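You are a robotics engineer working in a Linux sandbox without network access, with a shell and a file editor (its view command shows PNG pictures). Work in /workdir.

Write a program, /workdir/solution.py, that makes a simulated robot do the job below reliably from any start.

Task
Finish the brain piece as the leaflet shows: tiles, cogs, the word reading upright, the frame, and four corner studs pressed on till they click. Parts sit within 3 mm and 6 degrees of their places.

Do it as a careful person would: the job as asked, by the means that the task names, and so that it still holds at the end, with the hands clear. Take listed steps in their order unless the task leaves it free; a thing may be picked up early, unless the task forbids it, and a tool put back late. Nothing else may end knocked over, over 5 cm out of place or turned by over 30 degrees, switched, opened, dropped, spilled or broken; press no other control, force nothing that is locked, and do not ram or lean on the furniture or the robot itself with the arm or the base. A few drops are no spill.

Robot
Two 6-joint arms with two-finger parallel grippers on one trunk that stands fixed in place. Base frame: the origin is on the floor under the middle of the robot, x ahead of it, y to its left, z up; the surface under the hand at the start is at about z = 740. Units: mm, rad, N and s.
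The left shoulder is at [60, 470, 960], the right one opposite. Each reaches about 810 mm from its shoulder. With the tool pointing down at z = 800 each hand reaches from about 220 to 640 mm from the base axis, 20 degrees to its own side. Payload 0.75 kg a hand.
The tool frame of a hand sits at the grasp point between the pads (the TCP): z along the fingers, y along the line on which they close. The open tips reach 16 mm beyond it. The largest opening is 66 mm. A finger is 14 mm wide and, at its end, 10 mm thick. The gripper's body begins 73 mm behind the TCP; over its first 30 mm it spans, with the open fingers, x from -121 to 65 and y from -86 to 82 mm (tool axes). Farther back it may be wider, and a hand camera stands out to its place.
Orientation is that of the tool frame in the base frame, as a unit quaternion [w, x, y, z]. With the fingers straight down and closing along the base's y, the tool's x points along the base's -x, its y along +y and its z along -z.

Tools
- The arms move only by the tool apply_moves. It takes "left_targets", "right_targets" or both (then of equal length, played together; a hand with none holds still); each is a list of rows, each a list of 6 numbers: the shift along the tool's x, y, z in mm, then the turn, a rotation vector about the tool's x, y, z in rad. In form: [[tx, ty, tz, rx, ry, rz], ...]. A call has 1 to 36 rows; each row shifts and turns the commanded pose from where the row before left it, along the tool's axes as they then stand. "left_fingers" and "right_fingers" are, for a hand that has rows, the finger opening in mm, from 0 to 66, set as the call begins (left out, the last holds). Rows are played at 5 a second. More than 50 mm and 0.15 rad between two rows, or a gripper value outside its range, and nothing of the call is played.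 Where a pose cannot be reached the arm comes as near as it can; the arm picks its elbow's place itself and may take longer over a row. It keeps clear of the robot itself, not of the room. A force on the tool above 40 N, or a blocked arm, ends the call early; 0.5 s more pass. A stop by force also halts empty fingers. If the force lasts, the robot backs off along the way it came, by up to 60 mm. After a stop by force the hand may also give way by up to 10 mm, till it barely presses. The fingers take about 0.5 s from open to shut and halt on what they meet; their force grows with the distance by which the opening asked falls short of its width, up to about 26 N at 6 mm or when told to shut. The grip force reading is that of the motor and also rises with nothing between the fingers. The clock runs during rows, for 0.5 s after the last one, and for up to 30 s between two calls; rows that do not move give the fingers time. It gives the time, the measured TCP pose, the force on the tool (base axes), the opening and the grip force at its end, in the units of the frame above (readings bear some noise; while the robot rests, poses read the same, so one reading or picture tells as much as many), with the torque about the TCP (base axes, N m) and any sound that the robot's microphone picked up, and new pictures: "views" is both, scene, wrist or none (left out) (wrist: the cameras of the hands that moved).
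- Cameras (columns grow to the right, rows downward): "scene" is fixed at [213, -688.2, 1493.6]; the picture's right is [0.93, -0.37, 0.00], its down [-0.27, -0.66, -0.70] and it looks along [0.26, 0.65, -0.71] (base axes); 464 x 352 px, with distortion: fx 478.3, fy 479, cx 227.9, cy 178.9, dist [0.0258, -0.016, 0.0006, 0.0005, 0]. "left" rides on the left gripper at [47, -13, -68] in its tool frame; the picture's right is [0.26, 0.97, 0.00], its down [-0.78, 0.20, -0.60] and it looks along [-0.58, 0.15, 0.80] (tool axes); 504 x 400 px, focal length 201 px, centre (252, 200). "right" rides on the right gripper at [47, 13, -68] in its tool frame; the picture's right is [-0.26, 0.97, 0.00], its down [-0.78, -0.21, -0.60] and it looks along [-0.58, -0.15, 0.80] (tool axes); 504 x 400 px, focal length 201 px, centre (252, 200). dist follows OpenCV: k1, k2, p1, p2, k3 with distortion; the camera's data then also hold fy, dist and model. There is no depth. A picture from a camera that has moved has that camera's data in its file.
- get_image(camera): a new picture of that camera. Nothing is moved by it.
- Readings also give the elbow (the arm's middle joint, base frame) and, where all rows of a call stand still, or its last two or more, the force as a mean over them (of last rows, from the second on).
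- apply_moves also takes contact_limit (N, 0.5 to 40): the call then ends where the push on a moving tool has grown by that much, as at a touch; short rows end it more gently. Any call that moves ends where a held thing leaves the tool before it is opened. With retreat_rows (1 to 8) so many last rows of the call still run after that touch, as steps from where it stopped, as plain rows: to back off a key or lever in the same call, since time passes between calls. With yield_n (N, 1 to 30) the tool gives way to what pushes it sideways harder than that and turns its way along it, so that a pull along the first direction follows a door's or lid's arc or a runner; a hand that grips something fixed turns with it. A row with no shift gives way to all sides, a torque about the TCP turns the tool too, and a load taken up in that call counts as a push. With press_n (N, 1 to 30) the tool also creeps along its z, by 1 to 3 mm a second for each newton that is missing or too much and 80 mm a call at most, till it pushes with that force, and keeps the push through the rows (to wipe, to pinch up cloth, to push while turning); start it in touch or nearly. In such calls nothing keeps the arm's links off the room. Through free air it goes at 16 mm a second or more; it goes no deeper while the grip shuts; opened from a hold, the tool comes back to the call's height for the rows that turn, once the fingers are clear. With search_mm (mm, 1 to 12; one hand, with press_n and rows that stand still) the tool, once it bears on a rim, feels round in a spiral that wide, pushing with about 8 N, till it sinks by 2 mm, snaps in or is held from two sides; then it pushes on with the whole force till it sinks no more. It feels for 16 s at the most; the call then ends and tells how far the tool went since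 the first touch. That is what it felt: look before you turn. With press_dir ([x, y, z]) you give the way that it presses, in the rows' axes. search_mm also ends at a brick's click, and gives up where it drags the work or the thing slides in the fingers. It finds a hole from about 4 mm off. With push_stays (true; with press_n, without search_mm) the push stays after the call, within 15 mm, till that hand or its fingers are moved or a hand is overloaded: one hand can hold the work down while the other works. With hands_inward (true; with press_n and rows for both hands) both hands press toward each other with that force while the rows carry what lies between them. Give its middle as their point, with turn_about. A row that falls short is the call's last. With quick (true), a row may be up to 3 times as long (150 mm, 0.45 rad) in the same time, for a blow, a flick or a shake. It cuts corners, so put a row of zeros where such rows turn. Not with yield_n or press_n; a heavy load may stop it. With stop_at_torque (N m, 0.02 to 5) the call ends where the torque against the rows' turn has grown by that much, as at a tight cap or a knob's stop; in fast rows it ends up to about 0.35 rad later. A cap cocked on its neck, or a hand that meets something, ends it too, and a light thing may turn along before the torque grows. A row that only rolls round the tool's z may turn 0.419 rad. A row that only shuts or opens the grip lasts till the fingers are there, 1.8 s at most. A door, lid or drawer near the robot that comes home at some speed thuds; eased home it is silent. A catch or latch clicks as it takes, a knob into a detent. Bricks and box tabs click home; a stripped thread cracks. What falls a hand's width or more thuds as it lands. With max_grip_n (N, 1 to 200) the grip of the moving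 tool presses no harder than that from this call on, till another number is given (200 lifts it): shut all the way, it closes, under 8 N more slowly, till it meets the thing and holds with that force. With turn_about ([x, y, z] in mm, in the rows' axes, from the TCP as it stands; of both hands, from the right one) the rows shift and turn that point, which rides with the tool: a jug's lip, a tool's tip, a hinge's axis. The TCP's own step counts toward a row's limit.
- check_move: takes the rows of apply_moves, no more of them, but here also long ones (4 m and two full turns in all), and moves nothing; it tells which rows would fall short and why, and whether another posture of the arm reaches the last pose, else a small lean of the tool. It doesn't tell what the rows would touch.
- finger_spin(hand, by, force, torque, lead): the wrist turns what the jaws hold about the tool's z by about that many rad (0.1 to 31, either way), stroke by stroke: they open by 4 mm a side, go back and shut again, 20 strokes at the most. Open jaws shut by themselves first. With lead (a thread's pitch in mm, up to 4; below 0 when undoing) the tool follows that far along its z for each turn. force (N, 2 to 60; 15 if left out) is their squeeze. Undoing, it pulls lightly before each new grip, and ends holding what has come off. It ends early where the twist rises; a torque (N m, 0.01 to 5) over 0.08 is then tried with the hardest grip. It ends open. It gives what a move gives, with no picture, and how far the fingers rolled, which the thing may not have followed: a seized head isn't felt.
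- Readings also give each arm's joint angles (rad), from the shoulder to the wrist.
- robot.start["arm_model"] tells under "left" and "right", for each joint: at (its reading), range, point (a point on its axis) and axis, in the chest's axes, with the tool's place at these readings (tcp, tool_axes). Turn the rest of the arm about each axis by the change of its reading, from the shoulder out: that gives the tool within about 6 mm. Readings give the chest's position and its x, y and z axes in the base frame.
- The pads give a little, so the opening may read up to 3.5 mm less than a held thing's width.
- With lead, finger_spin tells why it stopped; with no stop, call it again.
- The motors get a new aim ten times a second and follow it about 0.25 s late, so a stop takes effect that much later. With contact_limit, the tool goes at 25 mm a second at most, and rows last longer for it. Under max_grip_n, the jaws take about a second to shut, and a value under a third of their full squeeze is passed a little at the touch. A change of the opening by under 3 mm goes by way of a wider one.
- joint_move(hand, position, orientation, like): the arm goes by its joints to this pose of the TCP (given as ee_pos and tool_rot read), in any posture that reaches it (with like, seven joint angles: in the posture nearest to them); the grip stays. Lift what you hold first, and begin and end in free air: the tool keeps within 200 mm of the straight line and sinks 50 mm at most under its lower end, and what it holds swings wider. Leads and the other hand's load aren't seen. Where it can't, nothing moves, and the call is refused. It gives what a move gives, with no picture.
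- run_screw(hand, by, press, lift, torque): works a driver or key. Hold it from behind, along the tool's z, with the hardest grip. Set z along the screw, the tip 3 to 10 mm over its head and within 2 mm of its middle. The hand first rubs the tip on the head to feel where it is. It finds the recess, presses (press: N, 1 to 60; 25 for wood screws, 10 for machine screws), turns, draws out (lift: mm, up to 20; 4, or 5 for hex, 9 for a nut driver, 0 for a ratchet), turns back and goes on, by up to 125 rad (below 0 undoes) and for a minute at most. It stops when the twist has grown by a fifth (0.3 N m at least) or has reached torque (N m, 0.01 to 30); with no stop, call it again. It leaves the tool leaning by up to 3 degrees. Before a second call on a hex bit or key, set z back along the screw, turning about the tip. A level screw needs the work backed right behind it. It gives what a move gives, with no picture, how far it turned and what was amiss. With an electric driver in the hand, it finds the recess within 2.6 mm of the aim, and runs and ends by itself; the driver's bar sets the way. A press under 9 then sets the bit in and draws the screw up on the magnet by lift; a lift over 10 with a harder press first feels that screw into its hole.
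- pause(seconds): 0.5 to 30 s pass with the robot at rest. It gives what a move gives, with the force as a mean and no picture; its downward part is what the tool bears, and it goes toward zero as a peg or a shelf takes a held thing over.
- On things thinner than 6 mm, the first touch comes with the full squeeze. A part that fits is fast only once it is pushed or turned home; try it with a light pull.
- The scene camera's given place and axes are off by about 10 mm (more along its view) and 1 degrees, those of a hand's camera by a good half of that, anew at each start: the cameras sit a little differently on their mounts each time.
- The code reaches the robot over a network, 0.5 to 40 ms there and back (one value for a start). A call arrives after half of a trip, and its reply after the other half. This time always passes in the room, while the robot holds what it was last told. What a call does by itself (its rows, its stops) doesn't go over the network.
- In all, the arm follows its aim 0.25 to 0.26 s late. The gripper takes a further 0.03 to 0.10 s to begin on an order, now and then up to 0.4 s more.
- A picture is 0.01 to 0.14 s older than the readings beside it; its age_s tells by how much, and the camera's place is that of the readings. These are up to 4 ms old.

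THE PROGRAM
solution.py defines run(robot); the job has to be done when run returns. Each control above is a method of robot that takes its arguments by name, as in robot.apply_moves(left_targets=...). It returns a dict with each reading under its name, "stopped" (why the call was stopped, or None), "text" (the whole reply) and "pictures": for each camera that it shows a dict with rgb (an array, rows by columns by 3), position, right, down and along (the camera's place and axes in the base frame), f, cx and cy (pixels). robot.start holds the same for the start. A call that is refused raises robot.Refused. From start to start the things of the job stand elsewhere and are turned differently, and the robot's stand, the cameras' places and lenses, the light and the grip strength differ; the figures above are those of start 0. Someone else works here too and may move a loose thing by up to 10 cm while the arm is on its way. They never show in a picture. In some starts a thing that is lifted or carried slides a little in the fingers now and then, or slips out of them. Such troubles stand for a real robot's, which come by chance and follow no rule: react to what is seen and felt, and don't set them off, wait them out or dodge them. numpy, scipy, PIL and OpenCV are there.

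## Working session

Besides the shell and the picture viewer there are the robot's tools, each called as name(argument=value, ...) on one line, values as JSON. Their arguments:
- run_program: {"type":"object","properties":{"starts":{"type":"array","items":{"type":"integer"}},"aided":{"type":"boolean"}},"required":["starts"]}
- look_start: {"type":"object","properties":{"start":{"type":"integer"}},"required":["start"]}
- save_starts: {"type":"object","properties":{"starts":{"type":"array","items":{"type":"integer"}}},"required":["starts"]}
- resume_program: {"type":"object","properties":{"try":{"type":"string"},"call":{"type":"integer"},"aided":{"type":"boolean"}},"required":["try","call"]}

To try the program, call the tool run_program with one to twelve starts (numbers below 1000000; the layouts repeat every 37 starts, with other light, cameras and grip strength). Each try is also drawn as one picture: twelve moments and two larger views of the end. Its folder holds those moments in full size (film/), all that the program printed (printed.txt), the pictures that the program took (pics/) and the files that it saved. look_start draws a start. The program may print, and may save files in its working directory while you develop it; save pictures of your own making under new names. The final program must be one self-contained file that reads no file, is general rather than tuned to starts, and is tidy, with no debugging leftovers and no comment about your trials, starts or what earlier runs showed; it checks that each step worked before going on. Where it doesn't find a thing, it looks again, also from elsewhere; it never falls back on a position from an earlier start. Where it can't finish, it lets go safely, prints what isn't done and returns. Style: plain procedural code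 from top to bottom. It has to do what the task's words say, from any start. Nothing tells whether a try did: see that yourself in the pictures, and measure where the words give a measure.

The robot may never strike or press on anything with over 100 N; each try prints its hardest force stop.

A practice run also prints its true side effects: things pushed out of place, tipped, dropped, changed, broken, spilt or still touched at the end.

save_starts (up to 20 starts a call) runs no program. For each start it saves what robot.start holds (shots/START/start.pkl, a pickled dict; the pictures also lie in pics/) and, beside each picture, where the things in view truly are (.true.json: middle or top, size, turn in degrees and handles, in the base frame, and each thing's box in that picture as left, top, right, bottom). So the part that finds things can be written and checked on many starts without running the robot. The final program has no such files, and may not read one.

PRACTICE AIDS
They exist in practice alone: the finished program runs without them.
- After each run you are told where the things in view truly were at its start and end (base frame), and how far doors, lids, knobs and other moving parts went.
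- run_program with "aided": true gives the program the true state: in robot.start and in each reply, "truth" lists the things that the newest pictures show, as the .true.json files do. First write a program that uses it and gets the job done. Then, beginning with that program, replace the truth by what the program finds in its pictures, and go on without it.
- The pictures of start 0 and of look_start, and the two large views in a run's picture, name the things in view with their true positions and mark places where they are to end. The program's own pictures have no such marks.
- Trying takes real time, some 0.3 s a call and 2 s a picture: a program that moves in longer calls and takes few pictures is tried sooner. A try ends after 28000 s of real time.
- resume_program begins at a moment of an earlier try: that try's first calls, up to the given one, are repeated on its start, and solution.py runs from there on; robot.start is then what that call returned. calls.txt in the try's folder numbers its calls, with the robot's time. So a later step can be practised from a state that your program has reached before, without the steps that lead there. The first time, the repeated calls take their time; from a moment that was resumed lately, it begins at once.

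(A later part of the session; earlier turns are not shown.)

```bash
cd /workdir; cat src/10_geometry.py src/35_parts.py src/40_fit.py
```

```text
"""Builds the brain piece: tiles, cogs, word, frame bars and corner studs.

The hand cameras measure everything. Known shapes are fitted to the edges in their pictures; the
panel serves as the target on which each arm is calibrated. Poses are 4x4 matrices, in mm and rad.
"""
from itertools import product

import cv2
import numpy as np
from scipy.spatial import ConvexHull
from scipy.spatial.transform import Rotation

HANDS = ("left", "right")
SIDE = {"left": 1.0, "right": -1.0}
DEG = np.pi / 180
UP = np.array([0.0, 0.0, 1.0])


# ---------------------------------------------------------------- poses

def pose(rot=np.eye(3), place=(0, 0, 0)):
    out = np.eye(4)
    out[:3, :3] = rot
    out[:3, 3] = place
    return out


def inverse(frame):
    return pose(frame[:3, :3].T, -frame[:3, :3].T @ frame[:3, 3])


def carry(frame, points):
    return np.asarray(points, float) @ frame[:3, :3].T + frame[:3, 3]


def shift(x, y, z):
    return pose(place=(x, y, z))


def twist(step):
    """The pose of a shift followed by a rotation vector."""
    return pose(cv2.Rodrigues(np.array(step[3:], float))[0], step[:3])


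def untwist(frame):
    return np.r_[frame[:3, 3], Rotation.from_matrix(frame[:3, :3]).as_rotvec()]


def rot_x(a):
    return np.array([[1, 0, 0], [0, np.cos(a), -np.sin(a)], [0, np.sin(a), np.cos(a)]])


def rot_y(a):
    return np.array([[np.cos(a), 0, np.sin(a)], [0, 1, 0], [-np.sin(a), 0, np.cos(a)]])


def rot_z(a):
    return np.array([[np.cos(a), -np.sin(a), 0], [np.sin(a), np.cos(a), 0], [0, 0, 1]])


def level(x, y, z, yaw):
    return pose(rot_z(yaw), (x, y, z))


def yaw_of(frame):
    return np.arctan2(frame[1, 0], frame[0, 0])


def tilt_of(frame):
    return np.arccos(np.clip(frame[2, 2], -1, 1))


def wrap(angle, period=2 * np.pi):
    return (angle + period / 2) % period - period / 2


def unit(vectors):
    return vectors / (np.linalg.norm(vectors, axis=-1, keepdims=True) + 1e-12)


def tool_rot(heading, lean):
    """Fingers down, their tips leaning toward the heading, which is also where the camera looks."""
    return rot_z(heading) @ rot_y(-lean) @ np.diag([-1.0, 1.0, -1.0])


def heading_of(tool):
    return np.arctan2(-tool[0, 1], tool[1, 1])


def frame_shift_matrix(frame):
    """Turns a small twist given in a frame into the same motion given in its parent."""
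    rot, place = frame[:3, :3], frame[:3, 3]
    return np.block([[rot, np.cross(place, rot.T).T], [np.zeros((3, 3)), rot]])


# The steps in their order: the kind of part and its place on the panel.
STEPS = ([(name, level(*POCKETS[name], POCKET_Z, 0)) for name in ("red tile", "teal tile")]
         + [(name, level(*AXLES[name], COLLAR_Z, 0)) for name in ("small cog", "large cog")]
         + [("word", level(*SLOT, SLOT_Z, 0))]
         + [("teal bar", level(u, 0, 0, np.pi / 2)) for u in (-POST_AT, POST_AT)]
         + [("red bar", level(0, v, 0, 0)) for v in (-POST_AT, POST_AT)]
         + [("stud", level(*corner, 18, 0)) for corner in CORNERS])


def block_shape(size, tint):
    corners = box_corners((-size[0] / 2, -size[1] / 2, 0), (size[0] / 2, size[1] / 2, size[2]))
    return shape(body_edges(corners, tint, 1.5), [corners])


def cog_shape(teeth, root, tip):
    tooth = np.array([[np.sqrt(root ** 2 - 2.2 ** 2), -2.2, 9], [tip, -1.25, 9], [tip, 1.25, 9],
                      [np.sqrt(root ** 2 - 2.2 ** 2), 2.2, 9]])
    rim = np.vstack([tooth @ rot_z(angle).T for angle in np.arange(teeth) * 2 * np.pi / teeth])
    samples = outline(rim, ANY) + outline(ring((0, 0), 3.45, 9, 14), DARK)
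    return dict(shape(samples, [turned((0, 0), [(tip, 0), (tip, 9)], 16)]))


def bar_shape(tint, tab_low, tab_high):
    middle = box_corners((-76, -12, 0), (76, 12, 18))
    tabs = box_corners((-100, -12, tab_low), (100, 12, tab_high))
    samples = [sample for sample in body_edges(middle, tint, 4) if not tab_low <= sample[0][2] <= tab_high]
    samples += [sample for sample in body_edges(tabs, tint, 4) if abs(sample[0][0]) > 76 or sample[0][2] != 9]
    for end in (-POST_AT, POST_AT):
        samples += outline(ring((end, 0), 4.65, tab_high, 16), DARK)
    return shape(samples, [middle, tabs])


def stud_shape():
    dome = [(9.4 * np.cos(angle), 8.5 + 7 * np.sin(angle)) for angle in np.linspace(0, 1.45, 6)]
    samples = body_edges(turned((0, 0), [(9.4, 0)] + dome, 24), GOLD, 1.5)
    samples = [sample[:5] + (False,) for sample in samples] + outline(ring((0, 0), 4.3, 0, 16)[::-1], DARK, 2, -UP)
    return shape(samples, [turned((0, 0), [(9.3, 0)] + dome[::2], 12)])


def mark(drawing, z, face):
    """What is drawn on a face (8 pixels a mm, light is 1) as points with their shades."""
    drawing = cv2.GaussianBlur(drawing, (0, 0), 4)[3::6, 3::6]
    rows, columns = np.indices(drawing.shape).reshape(2, -1) * 0.75
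    return {"point": np.c_[columns - columns.mean(), rows.mean() - rows, np.full(rows.shape, z)],
            "shade": drawing.ravel(), "face": face}


def flower_mark(petals, radius):
    drawing = np.zeros((120, 120), np.float32)
    cv2.circle(drawing, (60, 60), 14, 0.6, -1)
    for x, y, _ in ring((60, 60), 4.7 * 8, 0, petals):
        cv2.circle(drawing, (round(x), round(y)), round(radius * 8), 1, -1)
    return mark(drawing, 17.0, UP)


def hole_mark():
    drawing = np.ones((96, 96), np.float32)
    cv2.circle(drawing, (48, 48), 34, 0, -1)
    return mark(drawing, 0.0, -UP)


def word_mark():
    drawing = np.ones((108, 432), np.float32)
    strokes = [(x, -4, x, 4, 2.3) for x in (-20, -12.2, -5.4, -0.4, 15.9)] + [
        (-24.7, 4.7, 9, 4.7, 0.7), (10, 4.7, 23.5, 4.7, 0.5), (-23, -4.4, 6, -4.4, 0.5), (13.5, -4.4, 24.5, -4.4, 0.5),
        (-24.3, 4.5, -24.3, 2.6, 0.8), (-15.6, 4.5, -15.6, 2.6, 0.8), (-12, 0.3, -5, 0.3, 0.8), (4.5, -4, 4.5, 4, 0.8),
        (5.3, 4, 11, -3.6, 2.2), (11.4, -4, 11.4, 4, 0.8), (17, 0, 22.5, 4.6, 0.8), (18.7, 0.6, 22.8, -3.9, 2.1)]
    for x0, y0, x1, y1, thick in strokes:
        cv2.line(drawing, (round(216 + 8 * x0), round(54 - 8 * y0)), (round(216 + 8 * x1), round(54 - 8 * y1)), 0,
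                 round(8 * thick))
    return mark(drawing, 15.0, UP)


def part_kinds():
    """Each kind's shape, size and tint, how many turns about z look alike, how low the fingertips
    may grip, how far it slides into its place, and its mark."""
    kinds = {
        "red tile": (block_shape((17, 17, 17), RED), (17, 17, 17), RED, 4, 9.0, PAPER_Z - POCKET_Z, flower_mark(4, 2.6)),
        "teal tile": (block_shape((17, 17, 17), TEAL), (17, 17, 17), TEAL, 4, 9.0, PAPER_Z - POCKET_Z, flower_mark(8, 1.4)),
        "small cog": (cog_shape(9, 12.6, 16.1), (32, 32, 9), LIGHT, ROUND, 1.8, 13.0, None),
        "large cog": (cog_shape(14, 20.6, 24.1), (48, 48, 9), GOLD, ROUND, 1.8, 13.0, None),
        "word": (block_shape((60, 16, 15), ANY), (60, 16, 15), LIGHT, 1, 9.0, -SLOT_Z, word_mark()),
        "teal bar": (bar_shape(TEAL, 0, 9), (200, 24, 18), TEAL, 2, 7.0, POST_Z, None),
        "red bar": (bar_shape(RED, 9, 18), (200, 24, 18), RED, 2, 7.0, 18.0, None),
        "stud": (stud_shape(), (19, 19, 15.5), GOLD, ROUND, 4.5, POST_Z - 18, hole_mark())}
    return {name: dict(model, name=name, size=np.array(size, float), colour=colour, turns=turns, grip=grip,
                       entry=entry, mark=drawn)
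            for name, (model, size, colour, turns, grip, entry, drawn) in kinds.items()}


# ---------------------------------------------------------------- fitting shapes to pictures

def make_view(job, hand, picture):
    """A picture with the joint readings that belong to it."""
    arm = job[hand]
    axes = Rotation.from_matrix(np.array([picture[name] for name in ("right", "down", "along")]).T).as_matrix()
    tool = pose(axes @ MOUNT[hand][:3, :3].T, forward(hand, arm["joints"])[:3, 3])
    arm["joints"] = backward(hand, tool)
    return {"hand": hand, "joints": arm["joints"], "width": arm["width"], "raw": picture["rgb"],
            "rgb": picture["rgb"].astype(np.float32) * arm["balance"], "correction": np.eye(4),
            "f": picture["f"], "centre": np.array([picture["cx"], picture["cy"]]) - 0.5}


def view_tool(job, view):
    return view["correction"] @ true_tool(view["hand"], view["joints"], job[view["hand"]]["errors"])


def view_camera(job, view):
    return view_tool(job, view) @ camera_mount(view["hand"], job[view["hand"]]["errors"])


def project(view, points):
    return view["f"] * points[..., :2] / np.maximum(points[..., 2:], 1e-3) + view["centre"]


def in_picture(view, points, margin=3):
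    pixels, size = project(view, points), np.array(view["rgb"].shape[1::-1])
    return (points[..., 2] > 10) & np.all((pixels > margin) & (pixels < size - 1 - margin), axis=-1)


def hidden(eye, points, solids, margin=0.0):
    """Which points lie behind any of the solids, each grown by the margin."""
    out = np.zeros(len(points), bool)
    for planes in solids:
        at_eye = planes[:, :3] @ eye + planes[:, 3] - margin
        at_point = points @ planes[:, :3].T + planes[:, 3] - margin
        crossing = at_eye / (at_eye - at_point + 1e-12)
        enters = np.where((at_eye > 0) & (at_point <= 0), crossing, 0).max(1)
        leaves = np.where((at_eye <= 0) & (at_point > 0), crossing, 1).min(1)
        out |= (enters < leaves) & ~((at_eye > 0) & (at_point > 0)).any(1)
    return out


def ramp(value, low, high):
    return np.clip((value - low) / (high - low), 0, 1)


def likeness(rgb, tint):
    """How well colours match a tint, from 0 to 1."""
    red, green, blue = np.moveaxis(rgb + 6, -1, 0)
    if tint == RED:
        return ramp(1 - np.maximum(green, blue) / red, 0.30, 0.45)
    if tint == TEAL:
        return ramp(1 - red / np.minimum(green, blue), 0.10, 0.28)
    if tint == GOLD:
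        return ramp(1 - blue / green, 0.38, 0.55) * ramp(green / red, 0.52, 0.66)
    return ramp(blue / red, 0.68, 0.85)


def visible_edges(view, model, frame, blocks, margin):
    """The samples of a shape that a camera sees; frame and blocks are given in the camera's frame."""
    eye = inverse(frame)[:3, 3]
    toward = eye - model["point"]
    front, behind = ((toward * model[name]).sum(1) > 0 for name in ("face", "other"))
    crease = front & behind & (model["face"] != model["other"]).any(1)
    index = np.flatnonzero((front != behind) | (front & behind & model["sharp"]))
    index = index[in_picture(view, carry(frame, model["point"][index]))]
    index = index[~hidden(eye, model["point"][index], model["solids"], -0.2)]
    points = carry(frame, model["point"][index])
    keep = ~hidden(np.zeros(3), points, blocks, margin)
    index, points = index[keep], points[keep]
    along = np.where(front[index, None], 1, -1) * model["along"][index] @ frame[:3, :3].T
    pixels = project(view, points)
    tangent = unit(project(view, points + 0.05 * along) - pixels)
    return {"index": index, "point": points, "pixel": pixels, "tangent": tangent,
            "normal": np.c_[-tangent[:, 1], tangent[:, 0]],
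            "tint": np.where(crease[index], ANY, model["tint"][index])}


def edge_strength(view, edges, reach):
    """The evidence for each edge sample at half-pixel steps along its outward normal."""
    steps = np.arange(-reach - 2, reach + 2.01, 0.5)
    colours = 0
    for aside in (-0.8, 0.8):
        at = (edges["pixel"] + aside * edges["tangent"])[:, None] + steps[:, None] * edges["normal"][:, None]
        colours = colours + 0.5 * cv2.remap(view["rgb"], at.astype(np.float32), None, cv2.INTER_CUBIC,
                                            borderMode=cv2.BORDER_REPLICATE)
    change = colours[:, 5:-3] - colours[:, 3:-5]
    slope = np.linalg.norm(change, axis=2) / np.sqrt(3)
    inner, outer = np.maximum(colours[:, 1:-7], 0), np.maximum(colours[:, 7:-1], 0)
    belief = np.ones_like(slope)
    for tint in np.unique(edges["tint"]):
        rows = edges["tint"] == tint
        if tint in (LIGHT, DARK):
            belief[rows] = change[rows].sum(2) * (1 if tint == DARK else -1) > 0
        elif tint != ANY:
            belief[rows] = 0.04 + np.maximum(likeness(inner[rows], tint) - likeness(outer[rows], tint), 0)
    return steps[4:-4], slope, belief * slope / (slope + 4 + 0.06 * np.maximum(colours[:, 4:-4].mean(2), 0))


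def find_edges(view, edges, reach):
    """For each sample, how far along its normal the edge lies, and how sure that is."""
    steps, slope, belief = edge_strength(view, edges, reach)
    peak = np.zeros(slope.shape, bool)
    peak[:, 1:-1] = (slope[:, 1:-1] >= slope[:, :-2]) & (slope[:, 1:-1] > slope[:, 2:])
    score = peak * belief
    best = np.clip(np.argmax(score * np.exp(-0.8 * (steps / reach) ** 2), 1), 1, len(steps) - 2)
    rows = np.arange(len(best))
    low, top, high = slope[rows, best - 1], slope[rows, best], slope[rows, best + 1]
    offset = steps[best] + 0.25 * np.clip((low - high) / (low - 2 * top + high - 1e-6), -1, 1)
    return offset, score[rows, best] * (top > 2.5)


def overall_match(matches, along):
    """The samples' mean match, lowered where the edges of one direction are missing."""
    weights = (along @ ring((0, 0), 1, 0, 12)[:, :2].T) ** 2
    weakest = ((matches @ weights + 3 * matches.mean()) / (weights.sum(0) + 3)).min()
    return float(min(matches.mean(), weakest + 0.15))


def fit_shape(model, frame, sights, expected, stiffness, reaches):
    """Moves a shape till its edges lie on those of the pictures.

    Each sight is a view, its camera's pose, the solids in the way and their margin. The stiffness
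    (an inverse covariance, in the shape's axes) holds the shape to its expected pose.
    """
    result = {"pose": frame, "information": np.zeros((6, 6)), "match": 0.0, "count": 0}
    for reach in reaches:
        found = []
        for view, camera, blocks, margin in sights:
            edges = visible_edges(view, model, inverse(camera) @ frame, blocks, margin)
            if len(edges["index"]):
                offset, sure = find_edges(view, edges, reach)
                found.append((view, inverse(camera), edges["index"], edges["normal"],
                              edges["pixel"] + offset[:, None] * edges["normal"], sure))
        if not found:
            return dict(result, match=0.0, count=0)
        sure = np.concatenate([item[5] for item in found])
        for _ in range(3):
            slopes, misses = [], []
            for view, to_camera, index, normal, target, _ in found:
                in_camera, local = to_camera @ frame, model["point"][index]
                points = carry(in_camera, local)
                misses.append(((target - project(view, points)) * normal).sum(1))
                pull = np.c_[normal, -(normal * points[:, :2]).sum(1) / points[:, 2]] * view["f"] / points[:, 2:]
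                pull = pull @ in_camera[:3, :3]
                slopes.append(np.c_[pull, np.cross(local, pull)])
            slopes, misses = np.vstack(slopes), np.concatenate(misses)
            weight = sure / (1 + (misses / (0.22 * reach)) ** 2) / (0.2 * reach) ** 2
            weight *= min(1, 80 / len(sure))
            information = slopes.T @ (weight[:, None] * slopes)
            pulled = slopes.T @ (weight * misses) + stiffness @ untwist(inverse(frame) @ expected)
            frame = frame @ twist(np.linalg.solve(information + stiffness, pulled))
        along = model["along"][np.concatenate([item[2] for item in found])] @ frame[:2, :3].T
        result = {"pose": frame, "information": information, "count": len(sure),
                  "match": overall_match(np.minimum(sure / 0.4, 1) * np.exp(-0.5 * (misses / 0.7) ** 2), along)}
    return result


def held_to(spread):
    return np.diag(1 / np.array(spread, float) ** 2)


def sight_of(job, view, others=(), margin=1.0):
    """A view as fit_shape takes it, with the fingers and other (pose, shape) things in the way."""
    camera = view_camera(job, view)
    to_camera = inverse(camera_mount(view["hand"], job[view["hand"]]["errors"]))
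    blocks = [moved_solid(to_camera, planes) for planes in finger_solids(view["width"])]
    for frame, model in others:
        blocks += [moved_solid(inverse(camera) @ frame, planes) for planes in model["solids"]]
    return view, camera, blocks, margin


def edge_votes(model, frame, shifts, sight, gradients):
    """How well a shape's outline lies on a picture's edges after each of many shifts."""
    view, camera, blocks, margin = sight
    edges = visible_edges(view, model, inverse(camera) @ frame, blocks, margin)
    if not len(edges["index"]):
        return np.zeros(len(shifts)), 0
    at = project(view, edges["point"] + (shifts @ camera[:3, :3])[:, None]).astype(np.float32)
    across = sum(cv2.remap(gradient, at, None, cv2.INTER_LINEAR) * edges["normal"][:, axis, None]
                 for axis, gradient in enumerate(gradients))
    slope = np.linalg.norm(across, axis=2)
    return (slope / (slope + 12)).sum(1), len(edges["index"])


def locate(model, frames, shifts, sights, stiffness, tries=3):
    """The best fit of a shape, begun from the likeliest of many turns and shifts."""
    smooth = [cv2.GaussianBlur(sight[0]["rgb"], (0, 0), 1.0) for sight in sights]
    gradients = [[cv2.Sobel(picture, -1, *axis, scale=1 / 8) for axis in ((1, 0), (0, 1))] for picture in smooth]
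    starts = []
    for frame in frames:
        votes, counts = zip(*(edge_votes(model, frame, shifts, *pair) for pair in zip(sights, gradients)))
        votes = sum(votes) / (sum(counts) + 5)
        starts.append((votes.max(), shift(*shifts[np.argmax(votes)]) @ frame))
    fits = [fit_shape(model, frame, sights, frame, stiffness, (4, 3, 3, 2, 2))
            for _, frame in sorted(starts, key=lambda start: -start[0])[:tries]]
    return max(fits, key=lambda fit: fit["match"])


def shift_grid(reach, step, heights=(0,)):
    steps = np.arange(-reach, reach + 0.01, step)
    return np.array([(x, y, z) for x in steps for y in steps for z in heights], float)


def mark_match(kind, frame, sights):
    """How well a part's mark shows where this pose puts it, or None if no view faces it."""
    scores = []
    for view, camera, blocks, margin in sights:
        in_camera = inverse(camera) @ frame
        points = carry(in_camera, kind["mark"]["point"])
        shown = in_picture(view, points) & ~hidden(np.zeros(3), points, blocks, margin)
        if -unit(points.mean(0)) @ in_camera[:3, :3] @ kind["mark"]["face"] > 0.22 and shown.mean() > 0.7:
            at = project(view, points[None, shown]).astype(np.float32)
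            shades = cv2.remap(view["rgb"], at, None, cv2.INTER_LINEAR)[0].mean(1)
            shades, wanted = (values - values.mean() for values in (shades / shades.mean(), kind["mark"]["shade"][shown]))
            scores.append(shades @ unit(wanted) / np.sqrt(shades @ shades + 0.01 * len(shades)))
    return max(scores, default=None)
```

```bash
cd /workdir; cat src/20_arm.py; cat dev/wrap.py dev/sum.sh dev/d3.py dev/r2.py
```

```text
# ---------------------------------------------------------------- the arms

UPPER_ARM = np.array([60.0, 0.0, 300.0])
FOREARM = 300.0
HAND_LENGTH = 199.7
WRIST_TO_TOOL = np.array([[0, 0, 1], [0, 1, 0], [-1, 0, 0.0]])
EASY_REACH, MOST_REACH = 565.0, 604.0
MOUNT = {"left": twist([47.5, -12.6, -68.0, -0.5443, -0.4190, 1.2650]),
         "right": twist([47.5, 12.6, -68.3, -0.4482, -0.5835, 1.7594])}
# How far an aim must lie below or above a joint's angle before friction lets the joint move.
DEAD_BAND = np.array([[-2, -50, -16, -2, -3, -3], [2, -6, -1, 2, 3, 3]]) * 1e-3
STIFFNESS = np.array([200, 150, 200, 40, 100, 30])
# Spread of an arm's errors: joint zeros, camera mount, shoulder pose, sag, link lengths.
ARM_SPREAD = np.r_[np.array([1, 1, 1.5, 3, 3, 3]) * DEG, [6, 6, 8], [0.6 * DEG] * 3,
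                   [3, 3, 3], [0.25 * DEG] * 3, [0.4 * DEG] * 4, [0.7] * 2]


def shoulder(hand):
    return np.array([60.0, 470.0 * SIDE[hand], 960.0])


def azimuth(hand, place):
    away = place - shoulder(hand)
    return np.arctan2(away[1], away[0])


def forward(hand, joints, longer=(0, 0)):
    upper = rot_z(joints[0]) @ rot_y(joints[1])
    fore = upper @ rot_y(joints[2])
    wrist = fore @ rot_x(joints[3]) @ rot_y(joints[4]) @ rot_x(joints[5])
    place = (shoulder(hand) + upper @ (UPPER_ARM + longer[0] * UP) + fore[:, 0] * (FOREARM + longer[1])
             + wrist[:, 0] * HAND_LENGTH)
    return pose(wrist @ WRIST_TO_TOOL, place)


def wrist_of(hand, tools):
    return tools[..., :3, 3] - HAND_LENGTH * tools[..., :3, 2] - shoulder(hand)


def wrist_reach(hand, tools):
    return np.linalg.norm(wrist_of(hand, tools), axis=-1)


def backward(hand, tools):
    """The joint angles of a tool pose, or of an array of them."""
    wrist, far, upper = wrist_of(hand, tools), wrist_reach(hand, tools), np.linalg.norm(UPPER_ARM)
    crank = np.arctan2(UPPER_ARM[0], UPPER_ARM[2])
    at_shoulder = np.arccos(np.clip((upper ** 2 + far ** 2 - FOREARM ** 2) / (2 * upper * far), -1, 1))
    at_elbow = np.arccos(np.clip((upper ** 2 + FOREARM ** 2 - far ** 2) / (2 * upper * FOREARM), -1, 1))
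    swing = np.arctan2(wrist[..., 1], wrist[..., 0])
    lift = np.pi / 2 - np.arcsin(wrist[..., 2] / far) - at_shoulder - crank
    bend = np.pi / 2 - at_elbow + crank
    undo_forearm = Rotation.from_euler("zy", -np.stack([swing, lift + bend], -1).reshape(-1, 2)).as_matrix()
    rest = undo_forearm.reshape(tools[..., :3, :3].shape) @ tools[..., :3, :3] @ WRIST_TO_TOOL.T
    return np.stack([swing, lift, bend, np.arctan2(rest[..., 1, 0], -rest[..., 2, 0]),
                     np.arccos(np.clip(rest[..., 0, 0], -1, 1)), np.arctan2(rest[..., 0, 1], rest[..., 0, 2])], -1)


def true_tool(hand, joints, errors):
    """Where the tool truly is at these joint readings."""
    pitch = joints[1] + joints[2]
    hand_lever = np.cos(pitch) * np.cos(joints[4]) - np.sin(pitch) * np.sin(joints[4]) * np.cos(joints[3])
    load = [0.7 * np.sin(joints[1] + 0.2) + 0.5 * np.cos(pitch), np.cos(pitch) + 0.3 * hand_lever,
            -np.cos(pitch) * np.sin(joints[4]) * np.sin(joints[3]), hand_lever]
    tool = forward(hand, joints + errors[:6] + np.r_[0, errors[18:22] * load, 0], errors[22:24])
    base = pose(place=shoulder(hand))
    return base @ twist(errors[12:18]) @ inverse(base) @ tool


def camera_mount(hand, errors):
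    return MOUNT[hand] @ twist(errors[6:12])


def joints_for(job, hand, tool):
    """The joint readings at which the tool truly has this pose."""
    aim = tool
    for _ in range(4):
        joints = backward(hand, aim)
        aim = forward(hand, joints) @ inverse(true_tool(hand, joints, job[hand]["errors"])) @ tool
    return backward(hand, aim)


def tool_now(job, hand):
    return true_tool(hand, job[hand]["joints"], job[hand]["errors"])


def read_pose(reply, hand):
    w, x, y, z = reply[hand + "_tool_rot"]
    rot = Rotation.from_quat([x, y, z, w]).as_matrix()
    return pose(rot, reply[hand + "_ee_pos"])


def take_readings(job, reply):
    for hand in HANDS:
        job[hand]["joints"] = backward(hand, read_pose(reply, hand))
        job[hand]["width"] = reply[hand + "_width"]
    job["reply"] = reply
    heard = str(reply.get("heard"))
    if "snap" in heard or "pop" in heard:
        job["clicked"] = heard.rfind("snap") > heard.rfind("pop")
    if reply.get("heard"): note("HEARD", reply["heard"])  #DBG


def reset_aim(job, hand):
    """Gives the arm an aim that is known exactly, a little above where it stands."""
    robot, here = job["robot"], read_pose(job["reply"], hand)
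    x, y, z, w = Rotation.from_matrix(here[:3, :3]).as_quat().tolist()
    for offset in ((0, 0, 12), (0, 15 * SIDE[hand], 15), (15, 30 * SIDE[hand], 30)):
        aim = shift(*offset) @ here
        try:
            reply = robot.joint_move(hand=hand, position=aim[:3, 3].tolist(), orientation=[w, x, y, z],
                                     like=job["reply"][hand + "_joint angles"])
        except robot.Refused as refusal:  #DBG
            note("REFUSED", refusal); continue  #DBG
        except robot.Refused:
            continue
        take_readings(job, reply)
        job[hand].update(aim=aim, astray=False)
        break


def send(job, hand, aims, opening=None, look=False, **options):
    """Plays a list of aims as rows; a look returns the hand camera's view at their end."""
    arm, rows = job[hand], [] if aims else [[0.0] * 6] * 2
    for target in aims:
        step = untwist(inverse(arm["aim"]) @ target)
        pieces = int(max(np.linalg.norm(step[:3]) / 48, np.linalg.norm(step[3:]) / 0.145)) + 1
        for left in range(pieces, 0, -1):
            row = untwist(inverse(arm["aim"]) @ target) / left
            rows.append([float(value) for value in row])
            arm["aim"] = arm["aim"] @ twist(row)
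    if opening is not None:
        options[hand + "_fingers"] = float(np.clip(opening, 0, 66))
    for first in range(0, len(rows), 36):
        last = first + 36 >= len(rows)
        reply = job["robot"].apply_moves(**{hand + "_targets": rows[first:first + 36]}, **options,
                                         views="wrist" if look and last else "none")
        take_readings(job, reply)
        arm["astray"] |= "out of reach" in reply["text"]
        if "out of reach" in reply["text"]: note("SHORT", reply["text"].split("out of reach")[1].split("\n")[0][35:150])  #DBG
        if reply["stopped"]:
            note("STOPPED", reply["stopped"])  #DBG
            print("The", hand, "arm was stopped:", reply["stopped"])
            arm["aim"] = read_pose(reply, hand)
            if "measured one" not in reply["text"]:
                reset_aim(job, hand)
            break
    if look:
        if hand not in reply["pictures"]:
            reply = job["robot"].get_image(camera=hand)
        return make_view(job, hand, reply["pictures"][hand])


def follow(job, hand, path, rest=2, **options):
    """Moves through joint readings, aiming past each by the dead band of the way that the joint turns."""
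    arm = job[hand]
    band, before, aims = arm["band"], arm["joints"], []
    way = np.zeros(6)
    for joints in path:
        way = np.where(abs(joints - before) > 3e-4, np.sign(joints - before), way)
        offset = band.mean(0) + way * (band[1] - band[0]) / 2
        aims.append(forward(hand, joints + offset))
        before = joints
    view = send(job, hand, aims + aims[-1:] * rest, **options)
    short = path[-1] - arm["joints"]
    arm["astray"] |= abs(short[:2]).max() > 0.025 or abs(short).max() > 0.06
    if arm["astray"]: note("ASTRAY", hand, short * 1e3)  #DBG
    if not (job["reply"]["stopped"] or arm["astray"]):
        band += 0.3 * short * [1 - 0.7 * (way > 0), 1 - 0.7 * (way < 0)]
    return view


def glide(hand, start, end, stride=35.0):
    """Tool poses along a straight line, turning the way round that the wrist allows."""
    headings = [wrap(heading_of(tool) - azimuth(hand, tool[:3, 3])) + azimuth(hand, tool[:3, 3])
                for tool in (start, end)]
    first, last = (rot_z(-heading) @ tool[:3, :3] for heading, tool in zip(headings, (start, end)))
    tip = Rotation.from_matrix(first.T @ last).as_rotvec()
    turn = np.hypot(headings[1] - headings[0], np.linalg.norm(tip))
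    count = int(max(np.linalg.norm(end[:3, 3] - start[:3, 3]) / stride, turn / 0.125)) + 1
    tools, most = [], max(wrist_reach(hand, start), wrist_reach(hand, end), EASY_REACH)
    for part in np.arange(1, count + 1) / count:
        rot = rot_z(headings[0] + part * (headings[1] - headings[0])) @ first @ cv2.Rodrigues(part * tip)[0]
        tool = pose(rot, start[:3, 3] + part * (end[:3, 3] - start[:3, 3]))
        excess = wrist_reach(hand, tool) - most
        if excess > 0 and part < 1:
            tool[:2, 3] -= excess * unit(wrist_of(hand, tool)[:2])
        tools.append(tool)
    return tools


def move(job, hand, tools, stride=35.0, **options):
    """Moves the tool in straight lines through true poses, slowing down at each."""
    path, start = [job[hand]["joints"]], tool_now(job, hand)
    for tool in tools:
        path += [joints_for(job, hand, step) for step in glide(hand, start, tool, stride)]
        if abs(path[-1] - path[-2]).max() > 0.012:
            path[-1:] = [path[-2] + part * (path[-1] - path[-2]) for part in (0.6, 0.9, 1)]
        start = tool
    return follow(job, hand, path[1:], **options)


# ---------------------------------------------------------------- fine motion

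# Fine motion uses the joints with little play: swing, shoulder, wrist pitch and the hand's own turn.
STEERED = [0, 1, 4, 5]
PLAY = np.array([2.5, 0, 0, 0, 5, 5]) * 1e-3
LEAST_REVERSAL = np.array([0.4, 0, 0, 0, 3, 1.5]) * 1e-3
TOUCH, LIGHT_PUSH = 2.0, 3.0


def joint_slopes(job, hand, point):
    """How a point of the tool shifts, and how the tool turns, as each joint turns."""
    tool, *others = (forward(hand, job[hand]["joints"] + step) for step in np.vstack([np.zeros(6), 1e-5 * np.eye(6)]))
    return np.array([np.r_[carry(other, point) - carry(tool, point), untwist(other @ inverse(tool))[3:]]
                     for other in others]).T / 1e-5


def joint_torques(job, hand):
    """What each motor bears beyond the arm's own weight, in N m."""
    slopes, reply = joint_slopes(job, hand, -HAND_LENGTH * UP), job["reply"]
    return -np.r_[slopes[:3, :3].T @ reply[hand + "_force"] / 1000, slopes[3:, 3:].T @ reply[hand + "_moment"]]


def torques_for(job, hand, point, force):
    """The torques with which a point of the tool presses straight down."""
    return -force * joint_slopes(job, hand, point)[2] / 1000 + np.eye(6)[1] * job[hand]["drag"]


def push_of(job, hand):
    """How hard the tool presses down, in N beyond the shoulder's friction."""
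    return (joint_torques(job, hand)[1] - job[hand]["drag"]) / -joint_slopes(job, hand, np.zeros(3))[2, 1] * 1000


def turn_joints(job, hand, steps, **options):
    """Aims at each of these offsets from the joints' present aims."""
    aim = backward(hand, job[hand]["aim"])
    return send(job, hand, [forward(hand, aim + step) for step in steps], **options)


def bear(job, hand, torques, parts=(1,)):
    """Changes the aim so that the arm's middle joints bear these torques."""
    step = (torques - joint_torques(job, hand)) / STIFFNESS * [0, 1, 1, 1, 1, 0]
    turn_joints(job, hand, [part * step for part in parts])


def fine_step(job, hand, point, offset, yaw):
    """The change of aim that shifts a point of the tool and turns it about the vertical."""
    step = -0.5 * joint_torques(job, hand) / STIFFNESS
    step[STEERED] = np.linalg.solve(joint_slopes(job, hand, point)[[0, 1, 2, 5]][:, STEERED], np.r_[offset, yaw])
    return step


def remaining(job, hand, carried, goal):
    """The shift and the turn about the vertical that would take a frame on the tool to its goal."""
    now = tool_now(job, hand) @ carried
    return goal[:3, 3] - now[:3, 3], untwist(goal @ inverse(now))[5]


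def lower(job, hand, carried, goal, stride, free=0.0, slant=np.zeros(2)):
    """Lowers a frame that rides with the tool to a goal in short steps; returns the height that is left.

    It is steered onto a line through the goal while it is higher than free, and stops where it touches.
    """
    arm, way, heights = job[hand], np.array([0, 1, 0, 0, -1, 0]), [np.inf] * 4
    for _ in range(30):
        miss, yaw = remaining(job, hand, carried, goal)
        height, aside, push = -miss[2], miss[:2] - slant * miss[2], push_of(job, hand)
        note("    lower %.1f push %.1f" % (height, push), rot_z(-arm["joints"][0])[:2, :2] @ aside, "%.2f" % (yaw / DEG), joint_torques(job, hand), "tilt %.1f" % (tilt_of(inverse(goal) @ tool_now(job, hand) @ carried) / DEG))  #DBG
        if height < 0.7 or push > TOUCH + 2 * (height > free + 6) or np.linalg.norm(aside) > 15:
            break
        heights.append(height)
        if heights[-5] - height < 1.2:
            note("  STALLED")  #DBG
            arm["astray"] = True
            break
        if height > free + 4:
            arm["drag"] += 0.15 * np.clip(joint_torques(job, hand)[1] - arm["drag"], -0.4, 0.8)
        down, gain = min(stride, height + 0.3, max((height - free) / 2.5, 2.2)), 0.6 * (height > free + 0.3)
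        step = fine_step(job, hand, carried[:3, 3], np.r_[gain * aside - slant * down, -down], gain * yaw)
        step[(step * way < 0) & (abs(step) < LEAST_REVERSAL)] = 0
        before, way = way, np.where(step == 0, way, np.sign(step))
        turn_joints(job, hand, [step + (way - before) * PLAY / 2])
    return height


def feel(job, hand, carried, goal, aside, swing):
    """Rubs a frame lightly to and fro over its goal, while it drifts to a line that lies aside of it."""
    miss, yaw = remaining(job, hand, carried, goal)
    point, across = carried[:3, 3], rot_z(job[hand]["joints"][0])[:, 1]
    drift = fine_step(job, hand, point, (miss + aside * across) * [1, 1, 0], yaw)
    drift[1] = (torques_for(job, hand, point, LIGHT_PUSH) - joint_torques(job, hand))[1] / STIFFNESS[1]
    note("    feel %.1f %.3f" % (aside, swing), drift * 1e3)  #DBG
    beats = np.arange(1, 13)
    steps = np.outer(beats / 12, drift)
    steps[:, 4] += swing * np.sin(beats * np.pi / 2)
    steps[:, 5] += swing * np.sin(beats * np.pi / 3) * 0.7
    turn_joints(job, hand, steps)


# ======== dev wrapper
import pickle, time, os
ONLY = range(13)
CALLS = [0, 0.0, time.time()]
class Logged:
    def __init__(s, robot):
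        s.r = robot; s.start = robot.start; s.Refused = robot.Refused; s.f = open('log.pkl', 'wb')
    def __getattr__(s, name):
        def call(**a):
            r = getattr(s.r, name)(**a); CALLS[0] += 1; CALLS[1] = r.get('time', CALLS[1])
            pickle.dump((name, a, {k: v for k, v in r.items() if k != 'pictures'}), s.f); s.f.flush()
            return r
        return call
np.set_printoptions(suppress=True, linewidth=200, precision=2)
def note(*a):
    with open('notes.txt', 'a') as f: print('%d|%.0f|%.0f' % (CALLS[0], CALLS[1], time.time() - CALLS[2]), *a, file=f)
def snap(job, tag, view, items, others=()):
    name = lambda m: m.get('name', 'panel')
    with open('snaps.pkl', 'ab') as f:
        pickle.dump(dict(call=CALLS[0], tag=tag, view={k: v for k, v in view.items() if k != 'rgb'}, items=[(p, name(m)) for p, m in items], others=[(p, name(m)) for p, m in others],
                         errors={h: job[h]['errors'] for h in HANDS}, balance=job[view['hand']]['balance'], panel=job['panel']), f)
def checkpoint(job, number):
    pickle.dump({k: v for k, v in job.items() if k not in ('robot', 'reply')}, open('job%d.pkl' % number, 'wb'))
def keep(name, obj):
    pickle.dump(obj, open(name, 'wb'))
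#!/bin/bash
for d in /workdir/runs/$1_start*; do echo "== ${d##*start}: $(grep END $d/notes.txt | cut -d'[' -f1) | $(grep 'STEP\|STOPPED\|SETBACK\|FALLEN\|NO PLAN\|STALLED\|regripped\|pop\|REFUSED\|OUT OF\|MAKE\|PEEK\|ROLL' $d/notes.txt | sed 's/|[0-9]*|[0-9]* */:/; s/SETBACK /S/; s/STOPPED.*left the tool.*/SLIP/; s/STOPPED.*/STOP/' | cut -c1-24 | awk '/STEP/{s=$2; next} {printf "%s%s; ", (s==t?"":"["s"]"), $0; t=s}' | cut -c1-420)"; done
"""d3.py run x y tint: show survey views and evidence near a place"""
import sys,pickle; sys.path.insert(0,'/workdir/dev'); from r2 import *
rows=[]
for spec in sys.argv[1:]:
    run,x,y,tint=spec.split(','); x,y=float(x),float(y); tint=globals()[tint]
    job=load_job(run,0); V=pickle.load(open(f'/workdir/runs/{run}/survey0.pkl','rb'))
    for v in V: v.setdefault('correction',np.eye(4)); v['rgb']=v['raw']*job[v['hand']]['balance']
    c=((np.array([x,y])-MAP_LOW)/MAP_CELL).astype(int); sl=(slice(max(c[0]-30,0),c[0]+30),slice(c[1]-30,c[1]+30)); ims=[]
    for v in V:
        flat,valid=table_map(job,v,BOARD_Z+7,MAP_CELL,[job['leaflet']])
        if valid[c[0],c[1]]: ims.append(np.uint8(np.clip(flat*valid[...,None],0,255))[sl]); print(run,v['hand'],flat[c[0]-2:c[0]+3,c[1]-2:c[1]+3].reshape(-1,3).mean(0).round(),flat[c[0],c[1]+7].round(),flat[c[0]+22,c[1]].round())
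    ev=evidence_maps(job,V,BOARD_Z+7,[job['leaflet']])[tint][sl]; ims=[np.dstack([np.uint8(ev*255)]*3)]+ims[:5]
    ims+=[ims[0]*0]*(6-len(ims)); rows.append(np.hstack([cv2.resize(i,(240,240),interpolation=cv2.INTER_NEAREST) for i in ims]))
cv2.imwrite('/workdir/dev/a.png',np.vstack(rows)[...,::-1])
"""r2.py names runs... : redo recognise on saved inspections"""
import sys,pickle,glob,re,time; sys.path.insert(0,'/workdir/dev'); from sn import *
T=pickle.load(open('/workdir/dev/truth0.pkl','rb'))
NAME={'red flower tile':'red tile','teal flower tile':'teal tile','small cog':'small cog','large cog':'large cog','word block':'word','teal frame bar':'teal bar','red frame bar':'red bar','corner stud':'stud'}
def load_job(run,n):
    job=pickle.load(open(f'/workdir/runs/{run}/job{n}.pkl','rb')); job['kinds']=KINDS; job['panel shape']=K['panel']
    for t in job['placed']+job['loose']: t['kind']=KINDS[t['kind']['name']]
    job.setdefault('setbacks',0); job.setdefault('chance',np.random.default_rng(0)); job.setdefault('missed',[])
    return job
KINDS=part_kinds()
def steps(run):
    return [(int(l.split('|')[0]),int(l.split()[2])) for l in open(f'/workdir/runs/{run}/notes.txt') if ' STEP ' in l]
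def cases(run,names):
    S=int(run.split('start')[1]); st=steps(run); sn=[s for s in snaps(run) if s['tag']=='inspect']; seen=set()
    for a,b in zip(sn[::2],sn[1::2]):
        f,kind=a['items'][0]
        if names!='all' and not any(n in kind['name'] for n in names.split(',')): continue
        n=[k for c,k in st if c<a['call']][-1]; job=load_job(run,n); job['panel']=a['panel']
        mid=carry(f,UP*kind['size'][2]/2); p=[x for x in T[S%37] if 'panel' in x['name']][0]
        off=load_job(run,st[0][1])['panel'][:2,3]-p['centre'][:2]
        near=[(i,t) for i,t in enumerate(T[S%37]) if NAME.get(t['name'])==kind['name'] and np.linalg.norm(t['centre'][:2]+off-mid[:2])<8 and i not in seen]
        truth=near[0][1] if near else None
        if near: seen.add(near[0][0])
        rng=np.random.default_rng(a['call']); xy=mid[:2]+rng.uniform(-4,4,2)
        thing={'kind':KINDS[kind['name']],'pose':level(*xy,float(ground_at(job,*xy)),yaw_of(f)+0.03)}
        yield a['call'],job,thing,[a['view'],b['view']],truth,f
if __name__=='__main__':
    ims=[];lab=[]
    for run in sys.argv[2:]:
        for call,job,thing,views,truth,old in cases(run,sys.argv[1]):
            t=time.time(); ok=recognise(job,thing,views); m=middle_of(thing)
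            print(run,call,thing['kind']['name'],ok,'%.2f'%thing['match'],'z %.1f tilt %.0f (was %.0f)'%(m[2],tilt_of(thing['pose'])/DEG,tilt_of(old)/DEG),'askew' if thing.get('askew') else '','| true',(truth['centre'][2],truth.get('tilt',0)) if truth else '?','%.1fs'%(time.time()-t),[tuple(map(float,w)) for w in thing.get('why',[])])
            for v in views: ims.append(overlay(job,v,[(thing['pose'],thing['kind'])],m,32,2.5)); lab.append('%s %d'%(run[-3:],call))
    mont(ims[:64],8,'/workdir/dev/a.png',1,lab)
```

```bash
cd /workdir; ls runs/020_start42 | head -40; grep -n "STEP\|SURVEY\|inspect red" runs/020_start42/notes.txt | cut -c1-260 | tail -40; cat dev/sn.py
```

```text
calls.txt
film
film.png
job0.pkl
job1.pkl
job2.pkl
job3.pkl
job4.pkl
job5.pkl
job6.pkl
job7.pkl
job8.pkl
log.pkl
notes.txt
pics
printed.txt
snaps.pkl
solution.py
survey0.pkl
survey1.pkl
survey10.pkl
survey11.pkl
survey2.pkl
survey3.pkl
survey4.pkl
survey5.pkl
survey6.pkl
survey7.pkl
survey8.pkl
survey9.pkl
5:28|90|180 SURVEY True [452.72 -49.2 ] -89.57516973007327 [('teal bar', '0.92', 538, 324), ('teal bar', '0.83', 504, 246), ('red bar', '0.86', 562, -294), ('red bar', '0.80', 620, -294), ('word', '0.67', 520, 126), ('large cog', '0.91', 342, 280), ('small cog
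6:28|90|180 STEP 0 red tile
8:30|109|194   inspect red tile True 0.89 [ 499.51 -257.05  754.96] tilt 0 yaw 52 False
42:57|145|236 STEP 1 teal tile
128:124|251|362 STEP 2 small cog
189:172|314|442 STEP 3 large cog
240:211|369|509 STEP 4 word
298:254|436|585 STEP 5 teal bar
349:297|498|661 STEP 6 teal bar
434:369|608|788 STEP 7 red bar
436:371|615|799   inspect red bar False 0.31 [ 546.89 -307.7   753.13] tilt 0 yaw 90 False
440:389|667|844 SURVEY [455.53 -51.65] -90.4852150739418 [('red bar', '0.78', 620, -294), ('red bar', '0.59', 552, -406), ('stud', '0.91', 432, -182), ('stud', '0.90', 434, 156), ('stud', '0.89', 458, -250), ('stud', '0.89', 326, -260)]
442:391|675|852   inspect red bar True 0.93 [ 617.9  -293.2   755.32] tilt 0 yaw 90 False
496:436|729|920 STEP 8 red bar
498:438|736|933   inspect red bar False 0.35 [ 544.75 -394.06  755.85] tilt 89 yaw 91 False
502:456|788|989 SURVEY [458.8  -50.38] -90.25496336940975 [('red bar', '0.60', 548, -296), ('stud', '0.93', 458, -250), ('stud', '0.92', 434, 156), ('stud', '0.89', 432, -182), ('stud', '0.88', 328, -260)]
504:458|796|1007   inspect red bar False 0.33 [ 546.65 -307.31  755.12] tilt 0 yaw 91 False
508:476|847|1053 SURVEY [458.8  -50.46] -90.26008721623376 [('red bar', '0.41', 548, -296), ('stud', '0.93', 432, -182), ('stud', '0.92', 434, 156), ('stud', '0.91', 458, -248), ('stud', '0.89', 326, -260)]
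510:478|855|1066   inspect red bar False 0.33 [ 546.57 -307.53  754.75] tilt 0 yaw 91 False
514:496|907|1111 SURVEY [458.68 -50.5 ] -90.24563566346158 [('red bar', '0.42', 552, -406), ('stud', '0.93', 434, 156), ('stud', '0.92', 458, -248), ('stud', '0.90', 432, -182), ('stud', '0.89', 328, -260)]
516:498|915|1121   inspect red bar False 0.34 [ 544.78 -394.58  757.26] tilt 88 yaw 91 False
520:516|967|1169 SURVEY [458.76 -50.17] -90.29666879812649 [('red bar', '0.30', 548, -296), ('stud', '0.95', 458, -248), ('stud', '0.91', 432, -182), ('stud', '0.90', 434, 156), ('stud', '0.90', 328, -260)]
522:518|974|1184   inspect red bar False 0.31 [ 546.42 -307.14  755.16] tilt 0 yaw 90 False
526:536|1027|1233 SURVEY [458.75 -50.47] -90.26826069073763 [('red bar', '0.29', 552, -406), ('stud', '0.95', 458, -248), ('stud', '0.92', 434, 156), ('stud', '0.90', 328, -260), ('stud', '0.90', 432, -182)]
528:538|1034|1244   inspect red bar False 0.35 [ 545.62 -393.35  753.93] tilt 86 yaw 91 False
532:556|1086|1294 SURVEY [458.85 -50.41] -90.25205242057072 [('red bar', '0.21', 548, -296), ('stud', '0.94', 458, -248), ('stud', '0.91', 434, 156), ('stud', '0.91', 434, -182), ('stud', '0.90', 328, -260)]
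534:558|1094|1305   inspect red bar False 0.33 [ 546.64 -307.51  754.97] tilt 0 yaw 91 False
538:576|1145|1355 SURVEY [458.75 -50.42] -90.22503560479873 [('red bar', '0.20', 552, -406), ('stud', '0.93', 434, 156), ('stud', '0.92', 458, -250), ('stud', '0.90', 432, -182), ('stud', '0.89', 326, -260)]
540:578|1153|1366   inspect red bar False 0.36 [ 545.34 -392.14  751.88] tilt 88 yaw 91 False
544:596|1204|1412 SURVEY [458.73 -50.58] -90.26016054860465 [('red bar', '0.19', 532, -446), ('stud', '0.94', 458, -250), ('stud', '0.90', 434, 156), ('stud', '0.90', 432, -182), ('stud', '0.88', 328, -260)]
546:598|1212|1422   inspect red bar False 0.13 [ 540.46 -433.68  754.43] tilt 2 yaw 80 False
554:616|1263|1470 SURVEY [458.72 -50.43] -90.28294183588362 [('red bar', '0.18', 522, -368), ('stud', '0.92', 434, 156), ('stud', '0.91', 434, -184), ('stud', '0.90', 458, -248), ('stud', '0.89', 326, -260)]
556:618|1271|1481   inspect red bar False 0.17 [ 516.27 -353.62  755.21] tilt 1 yaw 111 False
568:636|1322|1537 SURVEY [458.7  -50.55] -90.26282486623406 [('red bar', '0.16', 578, -480), ('stud', '0.92', 458, -248), ('stud', '0.91', 434, 156), ('stud', '0.91', 432, -182), ('stud', '0.89', 328, -260)]
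"""sn.py run call_from call_to [tags] [half] [scale] [cols]"""
import sys,pickle; sys.path.insert(0,'/workdir/dev'); from show import *
K=part_kinds(); K['panel']=panel_shape()
def snaps(run):
    with open(f'/workdir/runs/{run}/snaps.pkl','rb') as f:
        while True:
            try: s=pickle.load(f)
            except Exception: return
            s['view'].setdefault('correction',np.eye(4)); s['view']['rgb']=s['view']['raw']*s['balance']; s['job']={h:{'errors':s['errors'][h]} for h in HANDS}; s['job'].update({'panel':s['panel'],'panel shape':K['panel']})
            s['items']=[(p,K[n]) for p,n in s['items']]; s['others']=[(p,K[n]) for p,n in s['others']]
            yield s
if __name__=='__main__':
    a=sys.argv; tags=a[4].split(',') if len(a)>4 and a[4]!='all' else None; half=int(a[5]) if len(a)>5 else 70; scale=float(a[6]) if len(a)>6 else 2; cols=int(a[7]) if len(a)>7 else 5
    ims=[];lab=[]
    for run in a[1].split(','):
      for s in snaps(run):
        if int(a[2])<=s['call']<=int(a[3]) and (not tags or s['tag'] in tags):
            f,m=s['items'][0]; c=carry(f,[0,0,8]) if 'name' in m else carry(view_tool(s['job'],s['view']),[5,0,25])
            ims.append(overlay(s['job'],s['view'],s['items'],c if half else None,half,scale,s['others'])); lab.append(f"{s['call']} {s['tag']}")
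    mont(ims[:40],cols,'/workdir/dev/a.png',1,lab); print(len(ims))
```

```bash
cd /workdir; cat dev/only.py dev/res.py dev/p1.py; grep -n "STEP\|SURVEY\|inspect red\|FALLEN\|STOPPED\|plan" runs/020_start33/notes.txt | cut -c1-200 | sed -n '14,40p'
```

```text
ONLY = (0, 1, 2, 3, 4)
"""judge a pasted truth? no: prints goal positions for a layout"""
import sys,pickle; sys.path.insert(0,'dev'); from core import *
T=pickle.load(open('dev/truth0.pkl','rb')); K=part_kinds()
for S in sys.argv[1:]:
    p=[t for t in T[int(S)%37] if 'panel' in t['name']][0]; P=level(*p['centre'][:2],756,p['yaw']*DEG)
    print(S,p['centre'],p['yaw'],[(n,carry(P@g,[0,0,K[n]['size'][2]/2]).round(1).tolist()) for n,g in STEPS])
import sys,pickle,time; sys.path.insert(0,'dev'); from core import *
np.set_printoptions(suppress=True,linewidth=200,precision=1)
T=pickle.load(open('dev/truth0.pkl','rb'))
NAME={'red flower tile':'red tile','teal flower tile':'teal tile','small cog':'small cog','large cog':'large cog','word block':'word','teal frame bar':'teal bar','red frame bar':'red bar','corner stud':'stud'}
K=part_kinds(); PS=panel_shape()
def mk(S):
    p=[t for t in T[S] if 'panel' in t['name']][0]; b=[t for t in T[S] if 'board' in t['name']][0]
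    SL=float(__import__('os').environ.get('SL',0)); p=dict(p,centre=np.add(p['centre'],[SL,0,0]))
    job={'kinds':K,'panel shape':PS,'panel':level(*p['centre'][:2],756,p['yaw']*DEG),'placed':[],'loose':[],'setbacks':0,'chance':np.random.default_rng(0)}
    B=level(*b['centre'][:2],740,(b['yaw']+90)*DEG); job['board']=B,shape([], [box_corners((-160, -390, -5), (160, 390, 6))])
    stand = [[x, y, z] for y in (-212.0, 212.0) for x, z in ((-5, 0), (-5, 6), (128, 268), (200, 268), (200, 0))]
    job['leaflet']=B@shift(176,0,0),shape([],[np.array(stand)])
    for t in T[S]:
        if t['name'] in NAME:
            k=K[NAME[t['name']]]; c=np.array(t['centre'],float); R=rot_z(t['yaw']*DEG)
            if t['tilt']>60: R=R@rot_x(t['tilt']*DEG)
            elif t['tilt']>2: c[2]=746+k['size'][2]/2
            else: c[2]=t['foot_top_z'][0]+k['size'][2]/2
            job['loose'].append({'kind':k,'pose':pose(R,c)@shift(0,0,-k['size'][2]/2)})
    return job
for S in map(int,sys.argv[1:]) if __name__=='__main__' else []:
    job=mk(S); line=[]; t0=time.time()
    for name,g in STEPS:
        goal=job['panel']@g
        th=min((t for t in job['loose'] if t['kind']['name']==name),key=lambda t:np.linalg.norm(t['pose'][:2,3]-goal[:2,3])); s=''
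        for n in range(6):
            pl=plan_move(job,th,g)
            if not pl: s+='FAIL%s'%th['pose'][:2,3]; break
            tool=th['pose']@pl['grasp']; s+='%s%d'%(pl['hand'][0],round(np.degrees(np.arctan2(-tool[2,0],-tool[2,2]))))+'R'*pl['rough']+('T%d'%round(tilt_of(pl['place'])/DEG))*bool(tilt_of(pl['place'])>0.01)+('!%d'%max(wrist_reach(pl['hand'],tool),wrist_reach(pl['hand'],pl['put'])))*bool(max(wrist_reach(pl['hand'],tool),wrist_reach(pl['hand'],pl['put']))>585)+'g'*(pl['gap']<3)
            th['pose']=pl['put']@inverse(pl['grasp'])
            if pl['final']: break
            r=resting_frame(th); f=th['pose']@r; th['pose']=level(*f[:2,3],ground_at(job,*f[:2,3])+(abs(r[:3,:3]).T@th['kind']['size'])[2]/2,yaw_of(f))@inverse(r); s+='>(%d,%d)'%tuple(f[:2,3])
        job['loose']=[t for t in job['loose'] if t is not th]; th['pose']=goal; job['placed'].append(th); line.append(s)
    print(S,' '.join(line),'%.0fs'%(time.time()-t0),flush=True)
220:207|381|498   plan left final True gap 5 rough False tip 0 lean 1 0 reach 488 543 [445.84  88.33 779.2 ]
273:250|441|562 STEP 6 teal bar
276:252|447|573   plan left final False gap 5 rough False tip 0 lean 0 0 reach 345 332 [314.  256.5 769.2]
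300:274|485|615   plan right final True gap 5 rough False tip 0 lean 30 30 reach 580 424 [339.19 -87.39 781.53]
356:319|547|686 STEP 7 red bar
358:321|553|694   inspect red bar True 0.83 [ 506.27 -246.26  755.02] tilt 0 yaw 90 False
359:321|553|696   plan right final True gap 5 rough False tip 0 lean 0 0 reach 477 488 [316.76 -55.35 779.2 ]
422:364|614|774 STEP 8 red bar
424:366|622|784   inspect red bar True 0.92 [ 609.22 -317.09  754.  ] tilt 5 yaw 50 False
425:366|622|785   plan right final True gap 5 rough False tip 0 lean 12 15 reach 505 569 [496.81 -53.35 780.98]
439:378|641|805 STOPPED stopped in row 9 (right hand): the held thing left the tool; the commanded pose is now the measured one
441:378|641|805   FALLEN [ 550.89 -312.11  810.83]
444:381|648|816   inspect red bar False 0.09 [ 561.05 -322.82  750.82] tilt 2 yaw 50 False
449:399|699|860 SURVEY [409.88   1.09] -91.2719456333348 [('red bar', '0.70', 634, -350), ('stud', '0.92', 440, -250), ('stud', '0.91', 540, -92), ('stud', '0.90', 332, -306), ('stud', '0.86', 268, 20
451:401|707|869   inspect red bar True 0.91 [ 628.9  -349.97  755.48] tilt 90 yaw 43 False
452:401|707|913   plan right final False gap 2.5 rough False tip 0 lean 0 0 reach 547 382 [ 417.5 -336.   773.2]
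475:422|767|969   inspect red bar True 0.81 [ 454.73 -336.1   756.11] tilt 90 yaw 0 False
476:422|767|1013   plan right final False gap 2.5 rough False tip 0 lean 0 0 reach 371 369 [ 404.   -336.25  773.2 ]
499:444|826|1059   inspect red bar True 0.73 [ 446.1  -313.58  756.67] tilt 90 yaw 30 False
500:444|826|1103   plan right final False gap 2.5 rough False tip 0 lean 5 5 reach 358 347 [ 397.69 -332.96  773.44]
522:465|884|1148   inspect red bar True 0.77 [ 434.2  -312.29  757.66] tilt 90 yaw 30 False
523:465|884|1185   plan right final False gap 2.5 rough False tip 0 lean 0 0 reach 358 390 [ 404.   -287.75  773.2 ]
546:487|944|1233   inspect red bar True 0.78 [ 449.02 -313.78  751.33] tilt 90 yaw -30 False
547:487|944|1264   plan right final False gap 2.5 rough False tip 0 lean 5 5 reach 401 397 [ 405.21 -311.55  772.83]
569:508|1004|1320   inspect red bar True 0.68 [ 446.04 -289.04  756.04] tilt 90 yaw 30 False
570:508|1004|1347   plan right final False gap 2.5 rough False tip 0 lean 5 5 reach 413 424 [ 431.07 -303.55  772.83]
593:530|1061|1392   inspect red bar True 0.81 [ 456.36 -290.04  756.84] tilt 90 yaw 30 False
```

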